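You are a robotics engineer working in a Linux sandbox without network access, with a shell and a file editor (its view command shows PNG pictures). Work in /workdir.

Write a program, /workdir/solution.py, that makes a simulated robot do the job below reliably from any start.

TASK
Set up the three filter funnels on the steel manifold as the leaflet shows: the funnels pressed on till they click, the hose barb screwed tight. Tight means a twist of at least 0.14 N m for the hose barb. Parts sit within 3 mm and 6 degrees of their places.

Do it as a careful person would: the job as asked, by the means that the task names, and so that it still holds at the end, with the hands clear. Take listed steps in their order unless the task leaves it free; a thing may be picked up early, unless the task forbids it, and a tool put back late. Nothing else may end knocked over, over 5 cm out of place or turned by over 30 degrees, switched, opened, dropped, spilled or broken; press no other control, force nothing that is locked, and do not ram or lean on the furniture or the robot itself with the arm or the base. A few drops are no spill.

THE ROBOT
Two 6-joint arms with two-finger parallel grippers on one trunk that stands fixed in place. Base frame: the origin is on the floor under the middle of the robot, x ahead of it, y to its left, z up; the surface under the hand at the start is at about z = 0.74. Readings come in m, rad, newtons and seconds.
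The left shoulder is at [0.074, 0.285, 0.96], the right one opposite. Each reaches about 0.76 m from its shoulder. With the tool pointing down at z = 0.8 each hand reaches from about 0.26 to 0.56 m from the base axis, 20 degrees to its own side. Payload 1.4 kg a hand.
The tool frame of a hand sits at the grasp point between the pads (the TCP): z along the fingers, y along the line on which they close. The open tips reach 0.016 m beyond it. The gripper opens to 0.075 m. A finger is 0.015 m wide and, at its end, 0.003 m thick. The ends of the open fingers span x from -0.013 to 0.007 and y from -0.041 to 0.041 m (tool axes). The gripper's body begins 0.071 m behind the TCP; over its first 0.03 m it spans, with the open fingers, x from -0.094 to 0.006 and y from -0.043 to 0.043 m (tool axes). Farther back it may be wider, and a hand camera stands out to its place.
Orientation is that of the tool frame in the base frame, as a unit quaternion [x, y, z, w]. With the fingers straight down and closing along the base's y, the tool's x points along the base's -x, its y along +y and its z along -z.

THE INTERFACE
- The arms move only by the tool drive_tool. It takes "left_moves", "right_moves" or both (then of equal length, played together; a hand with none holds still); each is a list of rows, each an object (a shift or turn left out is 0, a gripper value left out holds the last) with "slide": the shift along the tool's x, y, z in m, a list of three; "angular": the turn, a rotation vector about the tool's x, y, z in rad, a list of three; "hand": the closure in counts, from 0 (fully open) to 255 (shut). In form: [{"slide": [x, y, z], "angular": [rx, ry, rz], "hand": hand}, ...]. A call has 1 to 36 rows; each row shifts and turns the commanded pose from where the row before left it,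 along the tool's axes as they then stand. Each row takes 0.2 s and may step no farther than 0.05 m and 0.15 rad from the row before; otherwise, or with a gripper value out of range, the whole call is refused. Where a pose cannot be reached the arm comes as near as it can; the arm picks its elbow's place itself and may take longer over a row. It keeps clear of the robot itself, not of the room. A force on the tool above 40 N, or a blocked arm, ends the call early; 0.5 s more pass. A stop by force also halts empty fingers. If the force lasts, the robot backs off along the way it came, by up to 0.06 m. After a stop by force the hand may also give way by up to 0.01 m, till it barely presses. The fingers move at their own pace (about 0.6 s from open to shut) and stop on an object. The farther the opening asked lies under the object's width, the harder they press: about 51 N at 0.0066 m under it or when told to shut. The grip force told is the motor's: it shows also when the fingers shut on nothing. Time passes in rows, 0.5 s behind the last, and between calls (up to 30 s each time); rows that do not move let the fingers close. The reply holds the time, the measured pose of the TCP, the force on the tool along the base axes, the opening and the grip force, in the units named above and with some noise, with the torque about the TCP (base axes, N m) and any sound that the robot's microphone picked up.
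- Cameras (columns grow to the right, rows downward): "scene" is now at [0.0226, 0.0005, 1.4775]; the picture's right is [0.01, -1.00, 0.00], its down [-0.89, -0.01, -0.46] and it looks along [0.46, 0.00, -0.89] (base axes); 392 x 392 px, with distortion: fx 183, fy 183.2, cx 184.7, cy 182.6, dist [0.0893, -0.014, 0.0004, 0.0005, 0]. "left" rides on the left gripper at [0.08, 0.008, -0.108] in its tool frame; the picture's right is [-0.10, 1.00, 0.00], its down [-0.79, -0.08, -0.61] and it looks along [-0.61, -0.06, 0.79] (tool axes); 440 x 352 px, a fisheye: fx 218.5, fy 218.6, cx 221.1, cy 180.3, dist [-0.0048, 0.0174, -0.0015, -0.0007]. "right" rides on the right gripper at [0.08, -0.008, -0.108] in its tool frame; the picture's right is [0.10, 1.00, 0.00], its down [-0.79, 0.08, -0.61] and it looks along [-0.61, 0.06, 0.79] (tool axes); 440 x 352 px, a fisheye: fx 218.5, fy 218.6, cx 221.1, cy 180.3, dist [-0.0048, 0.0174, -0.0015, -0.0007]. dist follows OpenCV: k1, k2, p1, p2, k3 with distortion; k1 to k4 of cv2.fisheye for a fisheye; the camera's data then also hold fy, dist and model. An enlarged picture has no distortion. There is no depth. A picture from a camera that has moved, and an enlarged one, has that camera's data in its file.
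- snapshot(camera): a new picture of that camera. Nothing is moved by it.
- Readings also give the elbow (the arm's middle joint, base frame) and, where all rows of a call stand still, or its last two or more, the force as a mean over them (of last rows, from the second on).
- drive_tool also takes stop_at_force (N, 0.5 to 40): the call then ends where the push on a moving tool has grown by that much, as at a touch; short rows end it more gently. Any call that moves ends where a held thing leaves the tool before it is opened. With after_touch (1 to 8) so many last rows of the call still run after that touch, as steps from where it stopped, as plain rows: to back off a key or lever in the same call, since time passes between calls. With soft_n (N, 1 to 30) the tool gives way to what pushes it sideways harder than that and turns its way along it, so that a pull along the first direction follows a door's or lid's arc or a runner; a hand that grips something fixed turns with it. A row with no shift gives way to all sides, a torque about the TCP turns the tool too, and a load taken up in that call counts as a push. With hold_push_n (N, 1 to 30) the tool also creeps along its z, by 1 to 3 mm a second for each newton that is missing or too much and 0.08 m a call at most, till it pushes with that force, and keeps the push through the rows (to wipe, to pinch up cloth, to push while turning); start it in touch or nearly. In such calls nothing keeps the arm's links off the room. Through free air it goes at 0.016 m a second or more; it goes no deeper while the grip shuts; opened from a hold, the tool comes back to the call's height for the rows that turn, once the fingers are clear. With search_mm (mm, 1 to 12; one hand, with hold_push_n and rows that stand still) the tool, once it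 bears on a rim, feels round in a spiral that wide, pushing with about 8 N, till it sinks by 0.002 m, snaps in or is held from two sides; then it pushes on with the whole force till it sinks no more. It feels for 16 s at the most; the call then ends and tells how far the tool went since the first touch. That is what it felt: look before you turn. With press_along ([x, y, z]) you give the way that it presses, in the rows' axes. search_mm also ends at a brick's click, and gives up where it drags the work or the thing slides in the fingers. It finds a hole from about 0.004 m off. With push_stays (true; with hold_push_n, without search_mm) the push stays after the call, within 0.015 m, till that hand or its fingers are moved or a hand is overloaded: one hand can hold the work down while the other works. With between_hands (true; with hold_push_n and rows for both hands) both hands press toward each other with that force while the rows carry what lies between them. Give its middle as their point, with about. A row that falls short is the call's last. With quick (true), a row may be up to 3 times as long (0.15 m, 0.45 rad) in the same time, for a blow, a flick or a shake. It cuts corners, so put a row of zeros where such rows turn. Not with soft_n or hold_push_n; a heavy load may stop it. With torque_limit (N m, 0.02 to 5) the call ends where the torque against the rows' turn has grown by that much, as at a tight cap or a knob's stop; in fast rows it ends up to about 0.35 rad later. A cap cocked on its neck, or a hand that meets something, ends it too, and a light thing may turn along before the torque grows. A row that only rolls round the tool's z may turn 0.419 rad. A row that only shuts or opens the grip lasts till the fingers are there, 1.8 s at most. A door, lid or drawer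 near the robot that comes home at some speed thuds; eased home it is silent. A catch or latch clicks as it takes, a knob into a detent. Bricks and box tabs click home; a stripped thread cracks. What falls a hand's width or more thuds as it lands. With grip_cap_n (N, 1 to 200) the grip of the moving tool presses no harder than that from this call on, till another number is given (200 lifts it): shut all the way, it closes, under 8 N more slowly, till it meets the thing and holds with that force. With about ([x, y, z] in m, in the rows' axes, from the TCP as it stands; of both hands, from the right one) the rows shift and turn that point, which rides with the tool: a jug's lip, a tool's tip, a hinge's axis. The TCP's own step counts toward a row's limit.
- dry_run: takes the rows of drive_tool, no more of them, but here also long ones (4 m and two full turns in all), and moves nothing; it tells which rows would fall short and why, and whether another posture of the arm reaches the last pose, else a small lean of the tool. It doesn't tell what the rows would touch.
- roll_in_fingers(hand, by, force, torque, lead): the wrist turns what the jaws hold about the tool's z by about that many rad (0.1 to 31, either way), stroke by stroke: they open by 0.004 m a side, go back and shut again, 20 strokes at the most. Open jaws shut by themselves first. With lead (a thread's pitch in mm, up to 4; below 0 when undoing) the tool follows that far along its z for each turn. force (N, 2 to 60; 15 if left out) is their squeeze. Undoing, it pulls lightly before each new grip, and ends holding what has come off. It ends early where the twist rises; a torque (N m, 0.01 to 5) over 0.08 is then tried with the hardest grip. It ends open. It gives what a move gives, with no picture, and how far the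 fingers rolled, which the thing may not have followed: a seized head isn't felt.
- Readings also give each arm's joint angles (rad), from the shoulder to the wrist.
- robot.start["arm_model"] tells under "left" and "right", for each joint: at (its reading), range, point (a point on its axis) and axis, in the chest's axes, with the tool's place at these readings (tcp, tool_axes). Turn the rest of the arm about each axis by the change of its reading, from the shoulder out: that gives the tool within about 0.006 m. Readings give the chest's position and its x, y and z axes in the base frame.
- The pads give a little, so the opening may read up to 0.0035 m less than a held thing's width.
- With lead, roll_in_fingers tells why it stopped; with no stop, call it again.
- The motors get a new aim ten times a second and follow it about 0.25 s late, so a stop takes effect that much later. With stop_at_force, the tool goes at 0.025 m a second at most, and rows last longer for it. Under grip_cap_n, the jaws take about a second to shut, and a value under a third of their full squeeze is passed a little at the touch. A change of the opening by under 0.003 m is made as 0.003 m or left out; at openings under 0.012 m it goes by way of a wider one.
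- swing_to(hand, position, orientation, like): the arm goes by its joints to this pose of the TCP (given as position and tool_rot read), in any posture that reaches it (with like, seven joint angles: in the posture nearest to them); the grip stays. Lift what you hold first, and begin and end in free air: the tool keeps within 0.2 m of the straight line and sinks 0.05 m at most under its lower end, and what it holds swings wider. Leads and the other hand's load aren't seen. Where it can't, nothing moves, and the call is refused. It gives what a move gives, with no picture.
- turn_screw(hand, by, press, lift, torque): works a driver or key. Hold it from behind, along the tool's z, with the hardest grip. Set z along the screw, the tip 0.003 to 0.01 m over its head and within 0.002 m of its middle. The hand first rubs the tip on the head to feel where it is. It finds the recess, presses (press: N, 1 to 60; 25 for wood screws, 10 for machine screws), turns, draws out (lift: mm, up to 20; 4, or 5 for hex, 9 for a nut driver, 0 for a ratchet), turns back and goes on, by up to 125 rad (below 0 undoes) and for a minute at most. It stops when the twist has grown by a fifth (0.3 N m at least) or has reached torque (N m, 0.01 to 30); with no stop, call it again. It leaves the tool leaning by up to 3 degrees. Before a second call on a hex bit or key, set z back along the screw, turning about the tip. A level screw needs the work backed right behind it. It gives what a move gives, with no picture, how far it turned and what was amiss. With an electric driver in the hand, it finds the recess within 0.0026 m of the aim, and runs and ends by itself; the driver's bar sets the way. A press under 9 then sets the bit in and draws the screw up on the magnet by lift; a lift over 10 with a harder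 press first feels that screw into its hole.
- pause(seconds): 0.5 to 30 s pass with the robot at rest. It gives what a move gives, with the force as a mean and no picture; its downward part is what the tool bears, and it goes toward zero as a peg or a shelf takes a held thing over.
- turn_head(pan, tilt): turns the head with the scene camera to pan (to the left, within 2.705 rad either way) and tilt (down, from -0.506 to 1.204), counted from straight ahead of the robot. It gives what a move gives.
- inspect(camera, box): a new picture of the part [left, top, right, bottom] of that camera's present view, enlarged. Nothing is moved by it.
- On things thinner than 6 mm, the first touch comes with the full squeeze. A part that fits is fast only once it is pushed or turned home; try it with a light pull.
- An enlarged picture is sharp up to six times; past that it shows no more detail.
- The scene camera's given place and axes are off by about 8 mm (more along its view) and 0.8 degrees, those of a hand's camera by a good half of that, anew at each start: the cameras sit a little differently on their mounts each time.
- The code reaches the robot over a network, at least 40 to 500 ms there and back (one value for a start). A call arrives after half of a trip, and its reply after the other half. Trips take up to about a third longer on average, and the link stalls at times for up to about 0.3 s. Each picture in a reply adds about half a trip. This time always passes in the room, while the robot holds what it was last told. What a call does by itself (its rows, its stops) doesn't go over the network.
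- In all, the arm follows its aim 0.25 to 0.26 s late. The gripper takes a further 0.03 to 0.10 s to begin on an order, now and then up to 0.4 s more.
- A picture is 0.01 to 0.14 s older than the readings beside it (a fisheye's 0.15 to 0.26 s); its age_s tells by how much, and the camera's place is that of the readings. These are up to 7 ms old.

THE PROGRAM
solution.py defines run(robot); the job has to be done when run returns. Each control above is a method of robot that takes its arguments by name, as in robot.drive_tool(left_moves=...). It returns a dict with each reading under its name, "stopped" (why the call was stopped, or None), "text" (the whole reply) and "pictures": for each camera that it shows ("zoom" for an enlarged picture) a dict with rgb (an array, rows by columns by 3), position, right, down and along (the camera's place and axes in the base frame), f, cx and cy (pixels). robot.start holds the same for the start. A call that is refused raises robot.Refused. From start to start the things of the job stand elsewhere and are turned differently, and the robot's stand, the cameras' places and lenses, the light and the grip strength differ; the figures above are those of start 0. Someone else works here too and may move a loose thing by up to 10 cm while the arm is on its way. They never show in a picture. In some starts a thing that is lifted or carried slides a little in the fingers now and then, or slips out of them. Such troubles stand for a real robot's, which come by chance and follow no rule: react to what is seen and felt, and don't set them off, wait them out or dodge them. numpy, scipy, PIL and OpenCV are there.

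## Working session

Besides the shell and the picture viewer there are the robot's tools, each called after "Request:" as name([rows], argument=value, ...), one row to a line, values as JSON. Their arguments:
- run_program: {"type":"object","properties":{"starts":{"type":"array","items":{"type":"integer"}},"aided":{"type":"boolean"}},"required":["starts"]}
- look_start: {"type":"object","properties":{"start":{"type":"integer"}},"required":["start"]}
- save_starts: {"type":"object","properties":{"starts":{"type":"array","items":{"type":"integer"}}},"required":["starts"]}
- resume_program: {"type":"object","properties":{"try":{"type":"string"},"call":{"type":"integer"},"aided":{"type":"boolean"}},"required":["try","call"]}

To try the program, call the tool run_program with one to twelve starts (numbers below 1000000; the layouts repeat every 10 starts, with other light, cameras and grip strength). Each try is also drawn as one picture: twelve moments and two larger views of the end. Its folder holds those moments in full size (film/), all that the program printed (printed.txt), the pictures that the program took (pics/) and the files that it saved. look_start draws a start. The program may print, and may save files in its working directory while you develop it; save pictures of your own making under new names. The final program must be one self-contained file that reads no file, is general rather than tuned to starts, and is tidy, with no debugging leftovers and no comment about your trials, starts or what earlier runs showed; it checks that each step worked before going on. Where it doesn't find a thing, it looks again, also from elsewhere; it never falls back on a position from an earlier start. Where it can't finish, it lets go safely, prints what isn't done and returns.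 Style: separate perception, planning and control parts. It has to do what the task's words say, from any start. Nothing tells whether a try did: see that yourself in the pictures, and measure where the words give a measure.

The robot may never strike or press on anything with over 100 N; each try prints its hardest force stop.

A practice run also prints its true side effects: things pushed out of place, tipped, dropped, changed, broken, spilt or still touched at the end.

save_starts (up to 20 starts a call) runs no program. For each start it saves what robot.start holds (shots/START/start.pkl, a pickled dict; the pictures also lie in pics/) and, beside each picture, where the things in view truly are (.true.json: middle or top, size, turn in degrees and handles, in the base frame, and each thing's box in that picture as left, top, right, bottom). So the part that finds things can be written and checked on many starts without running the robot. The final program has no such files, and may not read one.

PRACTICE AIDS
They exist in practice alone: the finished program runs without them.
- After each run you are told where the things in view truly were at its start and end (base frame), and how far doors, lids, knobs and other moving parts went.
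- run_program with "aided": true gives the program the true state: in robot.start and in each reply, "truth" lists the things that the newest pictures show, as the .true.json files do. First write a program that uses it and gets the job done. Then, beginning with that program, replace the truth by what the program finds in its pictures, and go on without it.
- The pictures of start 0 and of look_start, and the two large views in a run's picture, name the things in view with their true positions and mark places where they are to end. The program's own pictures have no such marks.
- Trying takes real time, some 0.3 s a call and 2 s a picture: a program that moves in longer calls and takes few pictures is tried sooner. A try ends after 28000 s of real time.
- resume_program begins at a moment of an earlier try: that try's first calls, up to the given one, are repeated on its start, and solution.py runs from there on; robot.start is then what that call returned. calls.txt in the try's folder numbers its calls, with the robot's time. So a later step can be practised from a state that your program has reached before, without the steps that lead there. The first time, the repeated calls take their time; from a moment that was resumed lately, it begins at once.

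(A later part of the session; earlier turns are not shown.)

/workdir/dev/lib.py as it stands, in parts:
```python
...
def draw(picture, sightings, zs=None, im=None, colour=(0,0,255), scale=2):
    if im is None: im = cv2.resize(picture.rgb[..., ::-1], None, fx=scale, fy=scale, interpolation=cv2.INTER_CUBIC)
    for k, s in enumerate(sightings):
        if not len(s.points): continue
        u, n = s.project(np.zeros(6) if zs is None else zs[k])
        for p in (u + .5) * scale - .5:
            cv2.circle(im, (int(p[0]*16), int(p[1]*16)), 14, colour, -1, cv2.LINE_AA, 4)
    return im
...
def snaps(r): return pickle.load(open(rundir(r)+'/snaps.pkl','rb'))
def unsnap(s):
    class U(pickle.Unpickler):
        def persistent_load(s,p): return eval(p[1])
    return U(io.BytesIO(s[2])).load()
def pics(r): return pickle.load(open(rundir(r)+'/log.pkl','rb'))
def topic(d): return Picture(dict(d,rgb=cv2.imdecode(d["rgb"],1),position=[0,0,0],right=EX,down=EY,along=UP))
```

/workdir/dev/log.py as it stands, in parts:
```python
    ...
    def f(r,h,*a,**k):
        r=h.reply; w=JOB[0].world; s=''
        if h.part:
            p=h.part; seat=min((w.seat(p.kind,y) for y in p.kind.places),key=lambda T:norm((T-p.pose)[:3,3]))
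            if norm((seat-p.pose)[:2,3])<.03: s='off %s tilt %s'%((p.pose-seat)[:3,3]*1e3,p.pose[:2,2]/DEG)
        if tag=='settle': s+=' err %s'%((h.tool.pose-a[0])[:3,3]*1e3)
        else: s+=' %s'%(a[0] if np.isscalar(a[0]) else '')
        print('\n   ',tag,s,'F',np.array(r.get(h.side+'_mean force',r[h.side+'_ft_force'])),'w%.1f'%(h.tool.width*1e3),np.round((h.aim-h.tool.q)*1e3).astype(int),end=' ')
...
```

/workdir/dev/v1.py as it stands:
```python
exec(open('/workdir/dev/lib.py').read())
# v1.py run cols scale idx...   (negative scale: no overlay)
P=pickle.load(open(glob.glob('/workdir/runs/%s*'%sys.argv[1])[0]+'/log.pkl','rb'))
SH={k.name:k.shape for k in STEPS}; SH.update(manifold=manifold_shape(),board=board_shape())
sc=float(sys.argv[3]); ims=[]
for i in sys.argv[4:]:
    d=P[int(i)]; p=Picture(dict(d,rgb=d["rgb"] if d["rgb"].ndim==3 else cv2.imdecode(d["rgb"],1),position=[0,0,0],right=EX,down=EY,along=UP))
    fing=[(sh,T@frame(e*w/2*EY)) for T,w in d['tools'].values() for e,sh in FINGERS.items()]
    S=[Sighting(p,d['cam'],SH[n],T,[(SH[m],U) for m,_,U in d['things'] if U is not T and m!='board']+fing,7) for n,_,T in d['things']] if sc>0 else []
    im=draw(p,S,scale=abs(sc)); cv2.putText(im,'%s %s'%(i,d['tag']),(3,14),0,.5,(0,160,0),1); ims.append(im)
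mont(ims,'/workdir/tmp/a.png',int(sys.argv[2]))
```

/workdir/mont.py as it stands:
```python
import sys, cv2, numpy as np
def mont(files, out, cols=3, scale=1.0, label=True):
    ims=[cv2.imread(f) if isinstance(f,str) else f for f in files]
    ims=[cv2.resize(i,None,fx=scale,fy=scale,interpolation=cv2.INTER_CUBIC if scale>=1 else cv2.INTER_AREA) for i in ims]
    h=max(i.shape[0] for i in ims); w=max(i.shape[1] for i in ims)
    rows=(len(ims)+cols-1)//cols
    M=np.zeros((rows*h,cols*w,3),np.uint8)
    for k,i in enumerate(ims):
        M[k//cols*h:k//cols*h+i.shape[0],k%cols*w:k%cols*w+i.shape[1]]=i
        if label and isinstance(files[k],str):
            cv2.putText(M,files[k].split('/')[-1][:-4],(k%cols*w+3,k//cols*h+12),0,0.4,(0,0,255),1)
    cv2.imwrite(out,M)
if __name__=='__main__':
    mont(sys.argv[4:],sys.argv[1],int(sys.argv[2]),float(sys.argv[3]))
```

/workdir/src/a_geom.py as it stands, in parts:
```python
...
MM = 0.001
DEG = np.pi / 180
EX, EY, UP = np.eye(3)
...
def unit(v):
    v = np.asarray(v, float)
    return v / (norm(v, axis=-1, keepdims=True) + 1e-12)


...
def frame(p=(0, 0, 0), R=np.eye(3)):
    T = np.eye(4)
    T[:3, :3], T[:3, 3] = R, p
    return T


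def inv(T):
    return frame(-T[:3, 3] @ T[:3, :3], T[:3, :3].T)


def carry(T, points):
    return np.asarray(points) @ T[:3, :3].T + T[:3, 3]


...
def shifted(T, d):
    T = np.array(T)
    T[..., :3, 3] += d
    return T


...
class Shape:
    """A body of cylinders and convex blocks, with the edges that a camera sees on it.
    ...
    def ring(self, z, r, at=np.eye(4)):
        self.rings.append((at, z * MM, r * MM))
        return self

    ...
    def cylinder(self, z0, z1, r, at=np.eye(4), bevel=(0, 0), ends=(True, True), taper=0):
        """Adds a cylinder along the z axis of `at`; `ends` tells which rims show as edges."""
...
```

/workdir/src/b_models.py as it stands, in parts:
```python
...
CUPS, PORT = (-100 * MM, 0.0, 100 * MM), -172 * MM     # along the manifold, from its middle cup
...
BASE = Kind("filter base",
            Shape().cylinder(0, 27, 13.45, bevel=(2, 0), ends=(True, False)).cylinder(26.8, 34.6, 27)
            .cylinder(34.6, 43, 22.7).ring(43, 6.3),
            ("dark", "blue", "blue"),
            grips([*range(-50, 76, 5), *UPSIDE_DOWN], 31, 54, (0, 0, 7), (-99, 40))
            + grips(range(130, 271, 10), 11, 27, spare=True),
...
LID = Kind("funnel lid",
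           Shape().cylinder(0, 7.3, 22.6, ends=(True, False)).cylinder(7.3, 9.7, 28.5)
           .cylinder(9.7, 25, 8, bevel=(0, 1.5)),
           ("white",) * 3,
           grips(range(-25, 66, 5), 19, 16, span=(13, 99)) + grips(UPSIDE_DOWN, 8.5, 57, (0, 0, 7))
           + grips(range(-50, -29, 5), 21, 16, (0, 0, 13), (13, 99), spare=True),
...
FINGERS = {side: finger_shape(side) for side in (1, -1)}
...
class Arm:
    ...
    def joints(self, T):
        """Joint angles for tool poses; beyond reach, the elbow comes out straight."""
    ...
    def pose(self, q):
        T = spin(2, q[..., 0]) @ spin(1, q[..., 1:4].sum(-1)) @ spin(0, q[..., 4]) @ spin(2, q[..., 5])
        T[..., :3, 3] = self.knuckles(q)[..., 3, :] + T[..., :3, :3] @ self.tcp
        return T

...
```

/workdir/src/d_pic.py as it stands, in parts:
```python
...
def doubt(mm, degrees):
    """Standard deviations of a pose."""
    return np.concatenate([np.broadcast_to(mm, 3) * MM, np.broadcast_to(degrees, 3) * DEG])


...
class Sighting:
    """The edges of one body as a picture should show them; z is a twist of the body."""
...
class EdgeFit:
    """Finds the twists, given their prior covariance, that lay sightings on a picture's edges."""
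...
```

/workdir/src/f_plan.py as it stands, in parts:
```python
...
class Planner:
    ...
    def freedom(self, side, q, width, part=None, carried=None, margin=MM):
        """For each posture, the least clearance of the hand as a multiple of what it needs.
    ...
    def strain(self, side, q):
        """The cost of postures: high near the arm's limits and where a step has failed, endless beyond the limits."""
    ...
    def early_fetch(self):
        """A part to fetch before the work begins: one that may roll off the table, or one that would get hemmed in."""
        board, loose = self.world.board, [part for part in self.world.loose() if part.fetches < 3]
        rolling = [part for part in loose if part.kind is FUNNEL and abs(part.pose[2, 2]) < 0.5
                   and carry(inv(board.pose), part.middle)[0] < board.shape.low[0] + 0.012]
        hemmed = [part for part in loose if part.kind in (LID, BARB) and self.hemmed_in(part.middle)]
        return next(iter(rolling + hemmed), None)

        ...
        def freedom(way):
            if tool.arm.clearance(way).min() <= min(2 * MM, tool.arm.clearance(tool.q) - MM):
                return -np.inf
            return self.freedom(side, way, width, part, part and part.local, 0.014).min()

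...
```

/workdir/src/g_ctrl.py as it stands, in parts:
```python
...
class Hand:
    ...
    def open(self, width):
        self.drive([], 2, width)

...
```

```bash
cd /workdir && cat > tmp/t.py <<'E'
exec(open('dev/lib.py').read())
for r in ('032_start113','032_start110'):
    print(r,[ (i,int(round(1e3*carry(inv(w.board.pose)@w.manifold.pose,PORT*EY)[0]-50))) for i,w in enumerate(unsnap(s).world for s in snaps(r)) if i])
for r,k in (('032_start115',2),('031_start105',2),('029_start25',2)):
  job=unsnap(snaps(r)[k]); w=job.world; pl=job.planner
  p=pl.early_fetch(); 
  if not p: continue
  print(r,p.kind.name,p.middle*1e3,carry(inv(w.board.pose),p.middle)*1e3,p.pose[:3,2])
  for side in ['left']:
    tool=w.tools[side]
    for g in LID.grips:
        T=p.pose@pl.TURNS@inv(g.local); q=tool.joints(T)
        ok=(pl.strain(side,q)<np.inf)&(pl.strain(side,tool.joints(shifted(T,0.05*UP)))<np.inf)
        if ok.any(): print('  ',side,round(g.pitch/DEG),ok.sum(),pl.freedom(side,q[ok],g.width+7*MM,p),q[ok,2])
E
OMP_NUM_THREADS=1 python3 tmp/t.py; awk '/MESS/{f=1} f' runs/032_start117/printed.txt | grep -v "scene $\|False $" | cut -c1-190 | head -75
```

```text
032_start113 [(1, 0), (2, 0), (3, 0), (4, 0), (5, 0), (6, 0), (7, 0), (8, 0), (9, 0), (10, 0), (11, 0), (12, 0), (13, 0), (14, 0), (15, 1), (16, 1), (17, 1), (18, 0), (19, 0), (20, 0), (21, 0), (22, -4), (23, -3), (24, 0), (25, 0), (26, 0), (27, 0), (28, 0), (29, -16)]
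032_start110 [(1, 0), (2, 0), (3, -2), (4, -2), (5, -2), (6, 0), (7, 0), (8, 0), (9, 0), (10, 0), (11, 0), (12, 0), (13, 0), (14, 0), (15, -2), (16, -1), (17, -1), (18, -1), (19, 0), (20, 0), (21, 0), (22, 0), (23, 0), (24, 0), (25, -1), (26, -1), (27, 0), (28, 0), (29, 0), (30, 0), (31, 0), (32, -1), (33, 0), (34, -1), (35, 0), (36, 0), (37, -5)]
032_start115 funnel lid [691.64  91.87 762.49] [154.18  56.06  14.45] [-0.01 -0.02  1.  ]
   left 45 4 [-1.06 -1.06 -1.55 -1.79] [0.45 0.49 0.49 0.46]
   left 50 8 [-1.9  -0.65 -1.72 -1.7  -1.21 -0.91 -1.65 -2.01] [0.63 0.52 0.51 0.63 0.69 0.73 0.73 0.7 ]
   left 55 10 [-1.56 -0.35 -0.73 -1.92 -1.8  -1.99 -1.17 -1.19 -1.29 -1.71] [0.81 0.72 0.57 0.56 0.71 0.8  0.86 0.89 0.89 0.86]
   left 60 12 [-1.28 -0.84 -1.19 -0.99 -0.47 -1.94 -2.04 -1.78 -1.23 -1.14 -0.73 -1.22] [0.94 0.85 0.73 0.54 0.51 0.72 0.84 0.93 0.98 1.01 1.01 0.99]
   left 65 14 [-2.45 -2.48 -2.52 -2.55 -2.58 -2.09 -2.12 -2.16 -2.2  -2.24 -2.28 -2.32 -2.37 -2.41] [1.03 0.95 0.84 0.67 0.39 0.34 0.65 0.83 0.95 1.03 1.08 1.1  1.11 1.08]
   left 100 12 [-13.33 -13.35 -13.37 -13.39 -13.13 -13.15 -13.18 -13.2  -13.23 -13.26 -13.28 -13.31] [1.01 0.91 0.76 0.54 0.56 0.77 0.92 1.01 1.07 1.1  1.1  1.07]
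   left 105 7 [-14.24 -14.26 -14.27 -14.05 -14.07 -14.09 -14.11] [0.8  0.62 0.27 0.31 0.63 0.81 0.92]
MESS filter base perch [625.9  94.6 823.7]
Trying again: MESS.
 <snap 1>  <snap 2> 
   pic 22 scene | fold q0.92 s0 
   pic 23 scene | fold q0.88 s0 
   pic 24 scene | fold q0.87 s0 
      confirm 24 filter base True q0.91 s0 t1.00 [627.8  94.0 812.2] tilt 2 
PICK filter base right pitch 60 from2 [627.8  94.0 812.2] t 77.4 
   pic 26 right | all q0.83 s8 | all q0.86 s1 
   pic 27 right 
      confirm 27 filter base True q0.84 s0 t1.00 [628.6  94.7 811.6] tilt 0 
    settle  err [ 0.0 -0.2 -0.1] F [-0.1  0.8  1.0] w72.0 [ 2 -1  4 -6  2  0] 
    shut  30 F [0.9 0.6 0.1] w52.6 [-1  0  0  0 -2 -2] 
INSERT 0.1 
   pic 28 right | all q0.82 s4 | all q0.84 s1 
   pic 29 right | fold q0.71 s4 | fold q0.72 s0 | base q0.62 s2 t0.92 [-2.8 -0.2  0.1] [-0.1 -0.7] | base q0.62 s0 t0.92 [-2.9 -0.2  0.1] [-0.1 -0.8] | base q0.62 s0 t0.92 [-2.9 -0.2  0.1] [
    settle off [-1.4  0.0 20.4] tilt [0.1 0.2] err [-1.3  0.1 -1.6] F [ 0.9 -0.1  0.2] w52.6 [-2 -3 -7 -7 -1 -1] 
    settle off [-1.7 -0.8 18.3] tilt [0.3 0.2] err [-1.5 -0.7 -3.7] F [-1.1 -0.3 -0.7] w52.6 [  1  -4 -12  -3  -1  -1] 
    settle off [-0.2 -0.1 20.4] tilt [0.1 0.1] err [-0.2 -0.0 -1.6] F [-0.4  0.0  0.2] w52.6 [ 0 -6 -2 -6 -1  1] 
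   pic 30 right | fold q0.76 s0 | fold q0.76 s0 | base q0.60 s0 t0.92 | base q0.61 s0 t0.92 | base q0.60 s0 t0.92 h 20.6 
    settle off [-0.5  0.1 13.3] tilt [ 0.2 -0.0] err [-0.4  0.1  0.8] F [-1.5 -0.4 -0.1] w52.4 [  0  -2   0 -13   3  -1] 
    settle off [ 2.1  2.8 13.3] tilt [-0.8 -1.0] err [ 1.6  2.2 13.2] F [-2.1 -0.8  2.0] w52.4 [ 3 15 -1 -5 10 -3] 
    settle off [-0.5 -0.3 22.4] tilt [0.4 0.1] err [-0.2 -0.3  0.4] F [-0.1  0.0 -0.1] w52.4 [  1  -5   7 -20   1  -2] 
   pic 31 right | fold q0.78 s1 | fold q0.78 s1 [0.5 0.8 0.3] [ 0.1 -0.1] | base q0.62 s17 t0.89 [-5.1 -0.8  0.4] [-1.4  7.7] | base q0.62 s1 t0.89 [-5.4 -0.8  0.4] [-1.6  8.1] | base q0.64 
    settle off [ 0.4  0.4 12.7] tilt [-0.2 -0.1] err [0.3 0.3 0.2] F [ 0.6  2.0 -0.7] w52.2 [ 2 -5 -2 -5  3  0] 
    settle off [2.2 2.8 5.3] tilt [-0.8 -0.9] err [1.8 2.2 5.2] F [0.8 0.5 0.0] w52.1 [ 0 -2 -2 12  4 -4] 
    settle off [-0.1  0.3 21.3] tilt [-0.1 -0.2] err [-0.1  0.2 -0.7] F [-0.1  0.5 -1.3] w52.1 [-1 -4 -7  2 -3 -2] 
   pic 32 right | fold q0.76 s1 [-0.3  1.0  0.3] [ 0.1 -0.0] | fold q0.80 s3 [-3.2  0.6  0.3] [ 0.1 -0.0] | base q0.43 s11 t0.92 [-4.9 -0.8 -2.6] [-0.3  3.1] | base q0.49 s2 t0.92 [-8.0 -1.3
    settle off [ 0.2 -0.8 11.7] tilt [ 0.2 -0.0] err [ 0.3 -0.8 -0.8] F [-0.2 -0.3 -0.3] w52.1 [ 1 -5 -2 -9  2 -1] 
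    settle off [ 2.8  1.7 11.1] tilt [-0.7 -0.6] err [ 2.3  1.3 11.1] F [-2.5 -2.9  2.9] w52.1 [ 1 11  3 -9  5 -1] Trying again: the filter base doesn't go into its seat.
 <snap 3>  <snap 4> 
INSERT 0.1 
   pic 33 right | all q0.80 s8 | all q0.80 s0 
   pic 34 right | fold q0.32 s0 | fold q0.52 s11 [-7.6 -5.1 -0.2] [-0.0  0.0] | fold q0.49 s1 [-8.4 -5.4 -0.1] [-0.0  0.0] | fold q0.32 s0 Trying again: the manifold is no longer where it wa
 <snap 5>  <snap 6> 
PUT [ 497.0 -180.8  759.9] tilt 62 
   pic 36 right | all q0.74 s35 | all q0.75 s3 
   pic 37 right | base q0.30 s1 t0.91 [-1.8 -0.5 -0.1] [-1.2  1.3] | base q0.30 s0 t0.90 [-2.0 -0.5 -0.2] [-1.1  1.5] | base q0.31 s0 t0.88 [-2.3 -0.5 -0.3] [-1.0  1.4] 
    settle  err [3.4 1.2 5.5] F [0.6 0.4 1.8] w52.1 [ 1  6  7 -2  6 -1]  <snap 7> 
PICK filter base right pitch 55 from0 [ 460.4 -269.5  769.9] t 167.5 
   pic 38 right | all q0.72 s17 | REVIEW base q0.25 sh1.00 | all q0.78 s1 
   pic 39 right 
      confirm 39 filter base True q0.82 s1 t0.93 [ 458.0 -269.4  772.1] tilt 1 
    settle  err [ 2.9 -1.1  2.0] F [-0.6  0.4  0.5] w72.0 [ 0  0  5  4  0 -2] 
    settle  err [ 0.2 -0.7  0.3] F [0.1 0.0 0.5] w72.0 [ 1 -1 -3  8  1  0] 
    shut  30 F [-0.1 -0.1  0.1] w51.5 [1 0 0 0 1 0] 
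INSERT 0.1 
   pic 40 right | all q0.91 s5 | all q0.91 s1 
   pic 41 right | fold q0.75 s2 | fold q0.75 s0 | base q0.65 s7 t0.97 [-0.4 -0.2 -5.0] [ 0.1 -3.1] | base q0.66 s1 t0.96 [-0.3 -0.2 -5.1] [-0.0 -3.0] h 32.4 
    settle off [-2.8  0.6 19.7] tilt [0.3 0.2] err [-2.6  0.7 -2.2] F [-0.7 -1.2 -1.6] w51.5 [ -2   2 -16  -3   1   1] 
    settle off [-0.2  1.6 24.5] tilt [-0.1 -0.1] err [-0.2  1.5  2.5] F [-0.2  0.4 -0.5] w51.5 [ -1  -5   9 -13   0   0] 
    settle off [-1.1  0.2 21.5] tilt [0.2 0.2] err [-1.0  0.4 -0.5] F [0.2 1.3 0.0] w51.5 [  0  -6   4 -14   0   0] 
   pic 42 right | fold q0.76 s8 [-0.0  2.2  0.9] [ 0.1 -0.1] | fold q0.77 s2 [0.9 2.6 0.7] [ 0.1 -0.1] | base q0.68 s1 t0.98 | base q0.72 s1 t0.95 h 19.5 
    settle off [-0.7 -0.7  9.0] tilt [0.2 0.2] err [-0.5 -0.6 -3.5] F [-0.7 -1.9 -1.2] w51.5 [-1 -6 -8 -4 -2 -3] 
    settle off [-0.2 -0.9  0.6] tilt [0.2 0.1] err [-0.1 -0.8  0.7] F [-1.1 -0.5 -0.8] w51.5 [  1  -3   2 -15  -1  -2] 
   pic 43 right | fold q0.63 s3 [-0.4 -1.3 -0.7] [-0.1  0.1] | fold q0.69 s1 [-1.6 -2.6  0.1] [0.0 0.0] | base q0.83 s1 t0.97 [-1.1 -0.5 -1.3] [-0.3 -0.2] | base q0.84 s0 t0.97 [-1.3 -0.6 -1
    SITS True [ 0.1  0.5 -0.6] [-0.1  0.2]  <snap 8> 
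   pic 44 scene | all q0.93 s1 
   pic 45 scene | all q0.92 s1 
   pic 47 scene | all q0.95 s0 
   pic 57 scene | all q0.95 s0 | all q0.95 s0 | all q0.95 s0 | all q0.94 s0 | all q0.95 s0 | all q0.95 s0 | all q0.96 s0 | all q0.98 s0 | all q0.98 s0 | all q0.98 s0 
   pic 58 right | all q0.76 s20 | REVIEW nnel q0.35 sh0.77 | all q0.84 s0 | all q0.83 s0 | all q0.82 s1 
   pic 59 right 
      confirm 59 filter base True q0.67 s2 t0.92 [ 517.4 -191.8  770.1] tilt 69 
PICK filter base right pitch 45 from1 [ 727.9 -268.3  769.6] t 224.6 
   pic 60 right | all q0.86 s4 | all q0.28 s0 | all q0.89 s1 | all q0.93 s1 
   pic 61 right 
      confirm 61 filter base True q0.80 s0 t0.93 [ 730.3 -267.6  769.7] tilt 0 
    settle  err [ 0.8  1.9 -0.3] F [ 3.1 -1.0 -0.8] w72.6 [-1 -7 13 -7  1 -3] 
    settle  err [-0.5  0.2 -0.5] F [-0.3  0.0  0.6] w72.6 [ 1  0  1 -3  4 -3] 
    shut  30 F [ 0.1 -0.2  0.0] w51.7 [ 0 -1  1  4  1 -1] 
INSERT 0.0 
   pic 62 right | all q0.87 s6 | all q0.88 s1 | all q0.88 s1 
   pic 63 right | all q0.84 s6 | all q0.89 s1 | base q0.73 s0 t0.91 [ 0.5 -0.5  1.3] [-0.4 -0.6] | base q0.80 s1 t0.92 [ 2.2 -0.5  1.1] [-0.5 -0.9] h 40.6 
    settle off [-2.2  1.0 20.7] tilt [0.2 0.3] err [-2.1  1.2 -1.2] F [-0.8 -0.7 -0.6] w51.7 [ 0 -2 -6 -7  0  2] 
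```

```bash
cd /workdir && python3 dev/v1.py 032_start117 3 1.5 29 31 32 37 41 59; awk '/MESS hose/{f=1} f' runs/032_start113/printed.txt | cut -c1-170 | head -36
```

```text
MESS hose barb perch [ 471.4 -122.2  822.5]
Trying again: MESS.
 <snap 27>  <snap 28> 
   pic 130 scene | all q0.86 s2 
      confirm 130 hose barb True q0.89 s1 t0.98 [ 468.0 -121.7  825.0] tilt 0 
   pic 131 scene 
PICK hose barb right pitch 60 from0 [ 468.0 -121.7  825.0] t 990.9 
   pic 132 right | all q0.70 s3 | all q0.67 s0 | all q0.67 s0 | all q0.70 s0 
   pic 133 right 
      confirm 133 hose barb True q0.78 s0 t1.00 [ 470.0 -121.9  822.0] tilt 0 
    settle  err [-0.2  0.8 -3.4] F [0.4 0.0 0.6] w44.1 [ -2 -16  -4  23  -2  -1] 
    settle  err [-1.9  1.0 -1.5] F [ 0.2 -0.4  0.5] w44.1 [-7 -4 -7 13 -6 -1] 
    settle  err [0.9 1.7 0.0] F [ 1.0  0.8 -0.1] w44.1 [ 1 -5  3  6  3  2] 
    shut  30 F [ 0.5 -0.0  0.0] w24.9 [-1 -3  1  7 -6 -1] 
INSERT -0.17200000000000001 
   pic 134 right | all q0.61 s1 | all q0.47 s0 | all q0.73 s11 | all q0.78 s1 
   pic 135 right | all q0.74 s4 | all q0.74 s3 | barb q0.53 s1 t1.00 [ 1.1 -0.1 -0.4] [-0.3 -3.3] | barb q0.54 s0 t1.00 [ 1.4 -0.1 -0.3] [-0.2 -4.0] | barb q0.54 s0 t1.00
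    settle off [ 0.4 -0.8 14.4] tilt [ 0.0 -0.2] err [ 0.4 -0.9 -0.7] F [-1.6  0.3  0.3] w24.9 [ 0 -5 -4  5 -4 -3] 
   pic 136 right | all q0.71 s15 | all q0.68 s8 | barb q0.58 s0 t1.00 | barb q0.57 s0 t1.00 | barb q0.58 s0 t1.00 h 13.4 
    settle off [ 1.5  1.7 10.3] tilt [-0.7 -0.7] err [1.2 1.4 4.7] F [ 0.2  0.9 -1.0] w24.9 [ 1  7 -4  2  5  3] 
    rub off [-0.1 -0.5  8.9] tilt [-0.1  0.1]  F [-1.0 -1.1  1.0] w24.9 [ 1  6 -1  3  8  0] 
    settle off [ 2.0 -0.3 18.2] tilt [-0.3  0.0] err [ 1.9 -0.3  3.2] F [-0.5 -0.3 -0.8] w24.9 [  1  -1   8 -11  -7   5] 
    settle off [-1.0 -0.4 14.8] tilt [-0.1 -0.2] err [-1.0 -0.5 -0.2] F [ 1.0  0.5 -0.2] w24.9 [  3   0 -10   4  -2   1] 
   pic 137 right | all q0.72 s6 | all q0.72 s6 | barb q0.66 s0 t1.00 | barb q0.66 s0 t1.00 h 14.6 
    settle off [ 4.5  1.4 10.5] tilt [-0.7 -0.7] err [4.2 1.1 4.9] F [ 0.5 -1.1  2.3] w24.9 [ 1 -2 13 -6  5  2] 
    rub off [ 0.0 -1.9  5.3] tilt [-0.0  0.6]  F [ 1.0 -0.7 -0.7] w24.9 [ 0 -2  2  3 -2  4] 
    press off [-0.0 -1.8  4.4] tilt [-0.1  0.7] 3 F [-0.2  0.2  2.2] w24.9 [-1 13  3  8 24 -2] M 0.05 
    press off [ 0.4 -1.6  5.0] tilt [ 0.0 -0.2] 0 F [-1.1 -0.5  0.4] w24.9 [  3  -2  -1 -13   4   2] 
    settle  err [-0.9  0.5 -1.1] F [ 0.4  0.8 -0.4] w41.8 [-1 -1 -4  4  1  0] 
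   pic 138 right | all q0.72 s6 | all q0.71 s4 | barb q0.79 s0 t1.00 | barb q0.79 s0 t1.00 h 5.3 
    shut  45 F [-0.4 -0.0  0.2] w24.9 [ 1 -2  1  3  1  0] M 0.06 
    press off [ 0.7 -1.0  4.8] tilt [0.1 0.1] 0 F [-2.0 -0.9  0.5] w24.7 [  3  -2  -1 -11   2   0] 
    settle  err [2.8 0.3 2.6] F [ 0.7  0.5 -0.3] w41.6 [  0  -2  15 -11   1   3] 
    settle  err [-0.4  0.2 -0.2] F [-0.4  0.2 -0.3] w41.6 [-1  2 -4  4 -1 -3] 
   pic 139 right | all q0.74 s12 | all q0.75 s11 | barb q0.75 s1 t1.00 | barb q0.75 s0 t1.00 [-1.2 -0.1 -0.2] [-0.0 -0.2] h 4.6 
    shut  45 F [ 0.4 -0.0  0.1] w24.9 [ 1  3 -7 11  1 -5] M 0.02 
```

View /workdir/tmp/a.png

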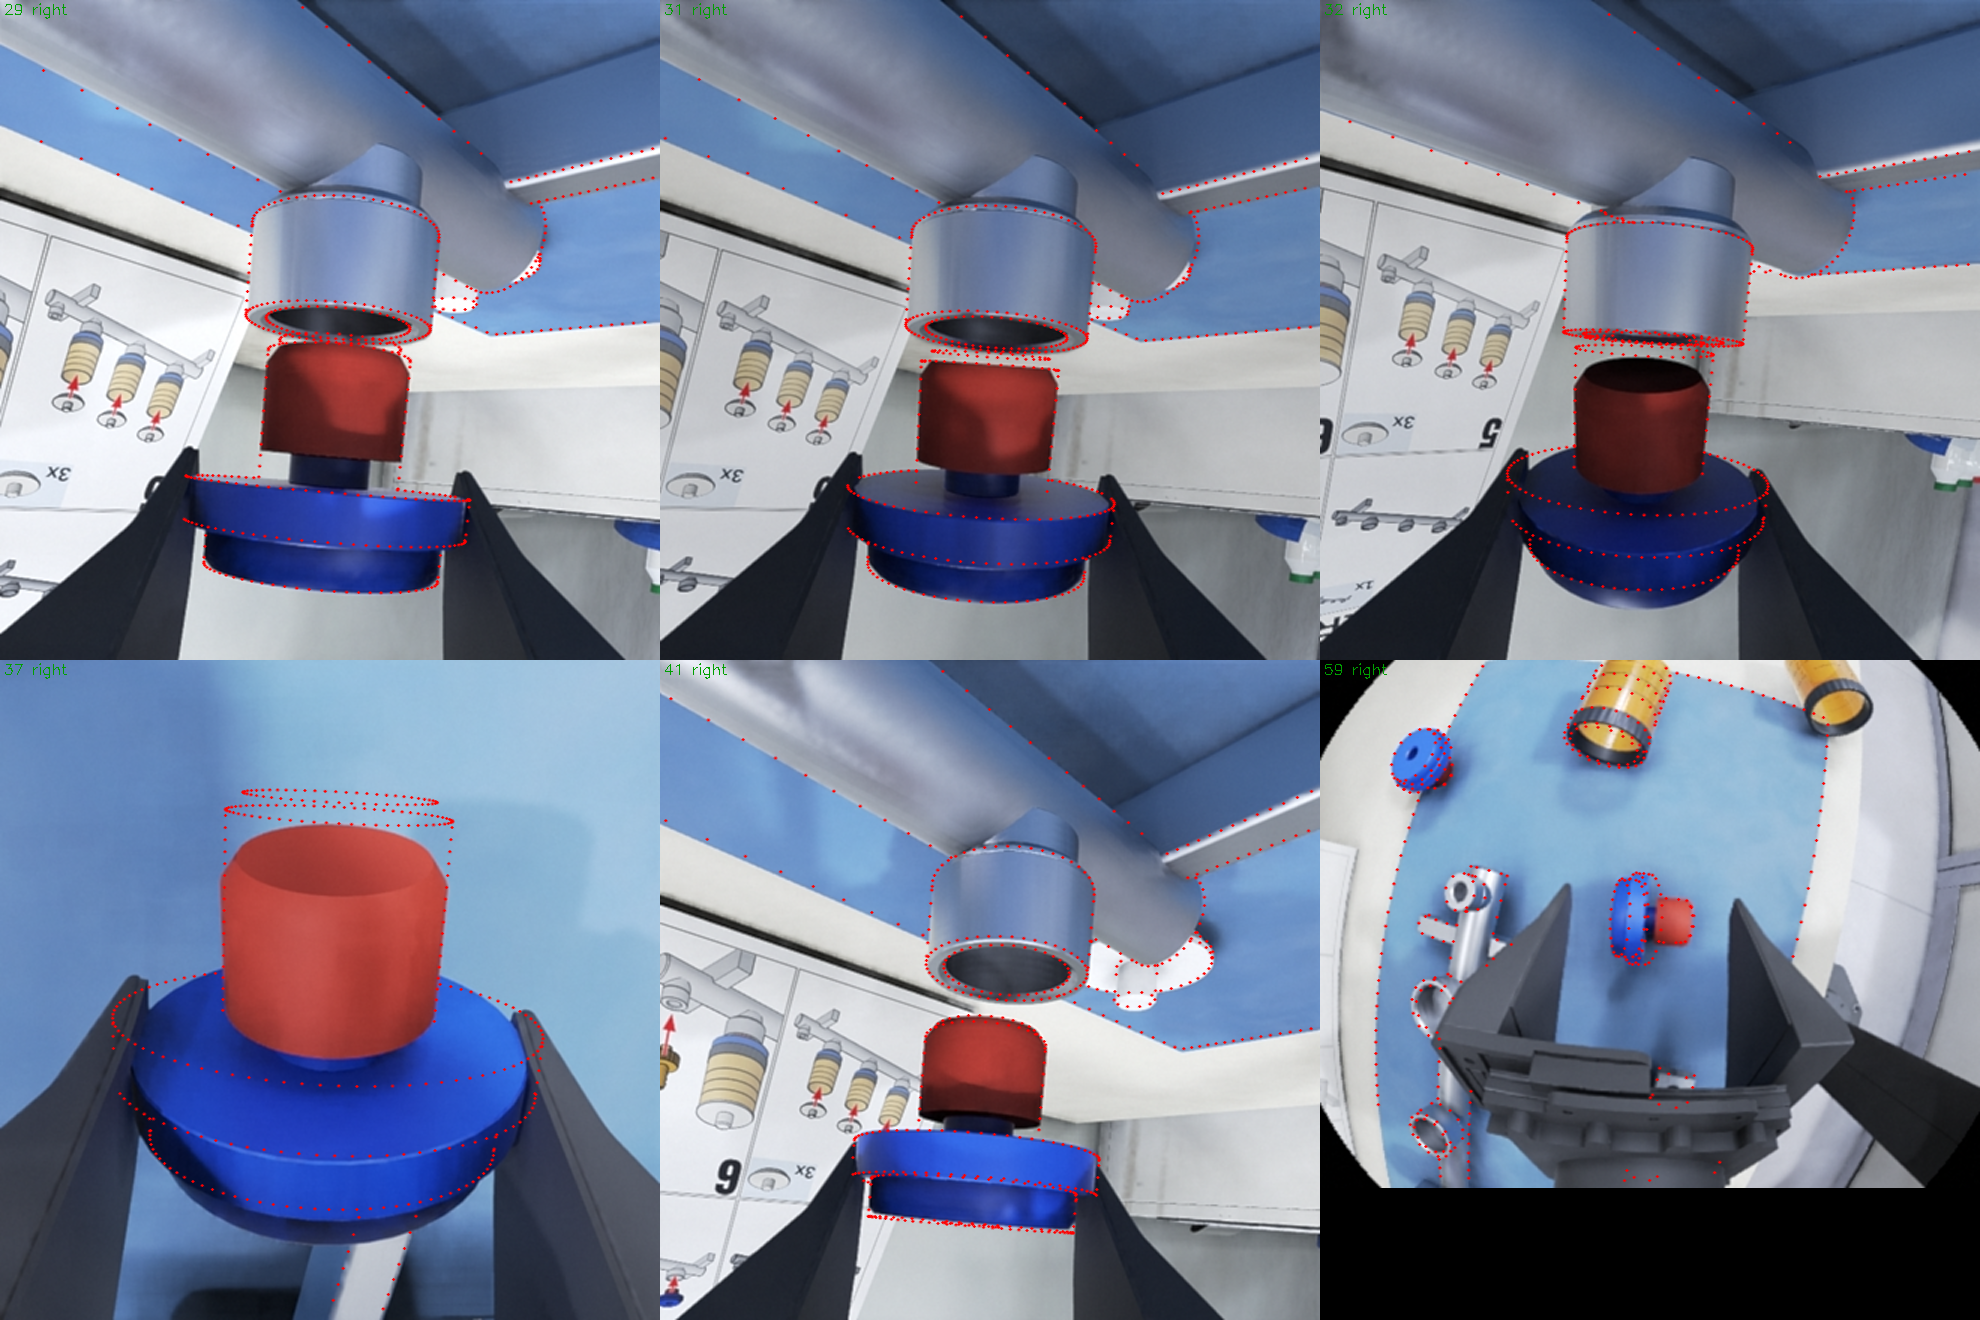

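```bash
cd /workdir && awk '/MESS hose/{f=1} f' runs/032_start113/printed.txt | cut -c1-150 | sed -n 37,95p | grep -v "settle  err"; cat > tmp/t.py <<'E'
exec(open('dev/lib.py').read())
for d in sorted(glob.glob('runs/03[12]*')):
    P=pickle.load(open(d+'/log.pkl','rb')); o=[]
    for i,p in enumerate(P):
        t={n:T for n,s,T in p['things']}
        if p['name']=='right' and any(n=='hose barb' and s in('held','seated') for n,s,T in p['things']) and 'manifold' in t:
            o.append(int(round(1e3*carry(inv(t['board'])@t['manifold'],PORT*EY)[0]-50)))
    print(d,o)
E
OMP_NUM_THREADS=1 python3 tmp/t.py
```

```text
    press off [ 0.9 -0.9  4.1] tilt [ 0.0 -0.1] 0 F [-0.1  0.3 -0.7] w24.7 [ 7 -3 -3 -7 10  2] 
   pic 140 right | all q0.75 s8 | all q0.75 s8 | barb q0.75 s1 t1.00 | barb q0.74 s0 t1.00 [-1.4 -0.1 -0.2] [-0.2 -0.0] h 4.2 
    shut  45 F [-0.0 -0.1  0.8] w24.7 [  0  -2   6 -11   0   2] M 0.01 
    press off [ 0.4 -1.2  3.9] tilt [ 0.2 -0.2] 0 F [ 1.0 -0.2 -0.2] w24.7 [ 3 -3 -4 -5  4  0] 
   pic 141 right | all q0.68 s3 | all q0.69 s1 | barb q0.72 s0 t1.00 | barb q0.71 s0 t1.00 h 4.3 
    shut  45 F [ 0.6 -0.6  0.8] w24.7 [ 1  1  0  2  3 -2] M 0.03 
    press off [ 0.1 -0.2  3.7] tilt [-0.1 -0.1] 0 F [-1.9 -1.1  1.8] w24.7 [ -1  -3  -1 -10   0   2] 
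   pic 142 right | all q0.78 s12 | all q0.78 s12 | barb q0.79 s1 t1.00 | barb q0.78 s0 t1.00 [-1.2  0.0 -0.3] [ 0.1 -0.2] h 3.4 
    shut  45 F [-0.6  0.5  0.2] w24.7 [ 0 -1  0  0 -2  5] M 0.03 
    press off [ 0.3 -0.3  2.8] tilt [0.2 0.1] 0 F [-1.2 -1.0  0.4] w24.7 [  4  -4  -1 -11   5   2] 
   pic 143 right | all q0.71 s2 | all q0.71 s1 | barb q0.77 s0 t1.00 | barb q0.77 s0 t1.00 h 3.6 
    shut  45 F [-0.0 -0.2 -0.0] w24.7 [ 1  0 -1  0  1  9] M 0.05 
    press off [-0.4 -0.9  2.7] tilt [0.3 0.0] 0 F [-1.4 -0.8  0.7] w24.7 [ 2 -2 -3 -8  2  2] 
   pic 144 right | all q0.70 s1 | all q0.70 s1 | barb q0.73 s0 t1.00 | barb q0.73 s0 t1.00 h 3.3 
    shut  45 F [0.0 0.3 0.2] w24.9 [ 0 -1  3 -7 -1  5] M 0.05 
    press off [-0.1 -0.6  2.4] tilt [0.3 0.1] 0 F [-1.2 -0.8 -0.1] w24.9 [  3  -2   2 -18   3  -1] 
   pic 145 right | all q0.69 s2 | all q0.75 s9 | barb q0.71 s1 t0.99 | barb q0.73 s0 t0.99 [-1.1 -0.1 -0.2] [ 0.1 -0.3] h 2.5 
    shut  45 F [-0.2  0.3  0.4] w24.5 [  1  -1   6 -12   1   9] M 0.10 
    press off [-0.1 -0.7  2.0] tilt [ 0.2 -0.1] 0 F [ 1.0 -0.1 -0.1] w24.5 [  4  -3  -2 -11   6   1] 
   pic 146 right | all q0.76 s3 | all q0.76 s1 | barb q0.78 s0 t0.92 | barb q0.77 s0 t0.92 h 2.5 
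    shut  45 F [-0.5  0.0  0.2] w24.7 [-1 -4  5 -9  0  3] M 0.02 
    press off [ 0.0 -0.7  1.8] tilt [ 0.1 -0.2] 0 F [ 0.2 -0.2 -0.5] w24.7 [ 3 -3 -2 -7  6  3] 
   pic 147 right | all q0.71 s2 | all q0.71 s2 | barb q0.76 s0 t0.92 | barb q0.75 s0 t0.92 h 2.1 
    shut  45 F [ 0.6 -0.3  0.1] w24.9 [  1  -1   8 -14   0   5] M 0.03 
    press off [-0.5 -1.4  0.9] tilt [ 0.1 -0.1] 0 F [-0.1  0.8 -0.3] w24.7 [ 4 -3 -2 -9  3  0] 
   pic 148 right | all q0.71 s5 | all q0.71 s2 | barb q0.76 s0 t0.96 | barb q0.76 s0 t0.96 h 1.9 
    shut  45 F [-0.9  0.3  0.0] w24.7 [ -2  -4   5 -11   2   9] M 0.03 
    press off [-0.8 -0.6  1.0] tilt [-0.1 -0.0] 0 F [-1.2 -0.9  1.7] w24.7 [ 1 -2 -3 -8  1  1] 
   pic 149 right | all q0.73 s3 | all q0.72 s3 | barb q0.79 s0 t1.00 | barb q0.79 s0 t1.00 h 1.5 
    shut  45 F [-1.4  0.1  0.1] w24.9 [  0  -1   5 -10   1   5] M 0.08 
    press off [ 0.2 -0.3  0.4] tilt [-0.2 -0.1] 0 F [-0.8 -1.1  0.5] w24.9 [ 1 -4 -3 -6 -1 -2] 
   pic 150 right | all q0.76 s10 | all q0.76 s9 | barb q0.79 s1 t1.00 | barb q0.77 s0 t1.00 h 0.7 
    shut  45 F [0.2 0.0 0.4] w24.7 [-1  0  4 -3  1  6] M 0.08 M 0.18 M 0.29 M 0.18 M 0.27 
    press off [2.0 1.5 0.4] tilt [-0.8 -0.1] 0 F [ 0.1 -0.8 -0.1] w24.5 [ 4 -4 -2 -7  6  1]  <snap 29> 
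   pic 151 scene | all q0.88 s2 |  lid q0.93 s1 t1.00 h -0.5 
    SITS True [-0.4 -0.0 -0.5] [-0.2 -0.3] 
   pic 152 scene | all q0.89 s3 |  lid q0.94 s0 t1.00 h -0.8 
    SITS True [-0.2 -0.2 -0.8] [-0.0 -0.1] 
   pic 153 scene | all q0.90 s1 |  lid q0.94 s0 t1.00 h -0.2 
    SITS True [-0.3  0.3 -0.2] [-0.0 -0.0] The three funnels are set up and the hose barb is tight.

                                                                                                                                                      
runs/031_start100 [0, 0, -1, -1, -1, -1, -1, -1, -1, -2, -1, -2, -1, -1, -1]
runs/031_start101 [0, 0, 0, 0, 0, 0, -1, -1, -1, -1, -1, -1, -1, -1, -1, 0, 0, 0, 0]
runs/031_start102 [0, -1, -1, -1, 0, 0, 0, 0, 0, 0, 1, 1, 1, 1, 1, 1, 1, 2, 2]
runs/031_start103 [0, 0, 0, 0, 0, 0, -1, -1, -1, -1, -1, -1, -1, -2, -2]
runs/031_start104 [1, 0, 0, 0, 0, 0, 0, 0, 0, 0, 0, 0, 0, 0, 0, 0]
runs/031_start105 [0, 0, 0, 0, 0, 0, 0, 0, 0, 0, 0, 1, 1, 2, 2, 2, 2, 3, 3, 3, 4, 4, 4, 4, 5, 5]
runs/031_start106 [0, 0, 0, 0, 0, 0, 0, 0, 0, -1, -1, -1, -1, -1, -1, -1]
runs/031_start107 []
runs/031_start108 [0, 0, 0, 0, 0, 0, 0, 0, 1, 0, 0, 0, 0, 0, 0, 0, 0]
runs/031_start109 []
runs/032_start110 [0, 0, 0, 0, 0, 0, -1, -2, -2, -3, -3, -4, -4, -4, -4, -4, -5]
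runs/032_start113 [0, -14, -15, -14, -14, -14, -14, -15, -15, -15, -15, -15, -15, -16, -16, -16, -16, -16]
runs/032_start115 []
runs/032_start117 []
```

```bash
cd /workdir && cat > dev/base.py <<'E'
exec(open('/workdir/dev/lib.py').read())
data=[]
for r in ['032_start117','031_start107','031_start105','031_start106','032_start110']:
    P=pics(r); n=0
    for i,p in enumerate(P):
        h=[T for n_,s,T in p['things'] if n_=='filter base' and s=='held']
        if h and not p['model'] and p['name']!='scene' and not (r.endswith('117') and 32<=i<=37):
            e=carry(inv(h[0]),p['cam'][:3,3])
            if e[2]<0.085:
                T,wd=p['tools'][p['name']]
                data.append((topic(p),p['cam'],h[0],[(s,T@frame(k*wd/2*EY)) for k,s in FINGERS.items()],r[-3:]+':%d'%i,e))
print(len(data))
def mk(zb=3,r0=11.3,zt=21.5,rs=13.45,rn=7.2,z0=0):
    return Shape().cylinder(zb,zt,rs).cylinder(z0,zb,r0,ends=(True,False)).cylinder(zt,26.8,rn,ends=(False,False)).cylinder(26.8,34.6,27).cylinder(34.6,43,22.7).ring(43,6.3)
def ev(sh,ims=None):
    out=[]
    for pic,cam,T,scr,tag,e in data:
        s=Sighting(pic,cam,sh,T,scr); f=EdgeFit([s],np.diag(doubt(2,2.5)**2)); out.append([f.quality,f.z[:2]@unit(e[:2])*1e3,f.z[2]*1e3])
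        if ims is not None: ims.append(draw(pic,[s],[f.z]))
    return np.mean(out,0)*[100,1,1]
print('old',ev(BASE.shape))
kw=dict(zb=3,r0=11.3,zt=21.5,rs=13.45,rn=7.2,z0=0)
for k,st in (('zt',.3),('rn',.2),('r0',.3),('zb',.4),('z0',.2),('rs',.1)):
    r=[(ev(mk(**{**kw,k:kw[k]+d*st}))[0],kw[k]+d*st) for d in (-2,-1,0,1,2)]
    kw[k]=max(r)[1]; print(k,np.array(r).T[0],kw[k],flush=True)
ims=[]; print(ev(mk(**kw),ims)); cv2.imwrite('tmp/a.png',np.hstack([cv2.resize(i,(800,800))[250:] for i in (ims[0],ims[2])]))
E
OMP_NUM_THREADS=1 python3 dev/base.py
```

```text
26
old [71.53  0.06 -0.04]
zt [72.58 72.43 72.54 73.45 73.69] 22.1
rn [73.5  73.53 73.69 73.7  73.72] 7.6000000000000005
r0 [74.72 74.32 73.72 72.53 71.59] 10.700000000000001
zb [73.04 74.64 74.72 73.26 71.91] 3.0
z0 [72.27 73.67 74.72 75.26 75.43] 0.4
rs [73.77 75.02 75.43 75.37 75.07] 13.45
[75.43  1.31 -0.02]
```

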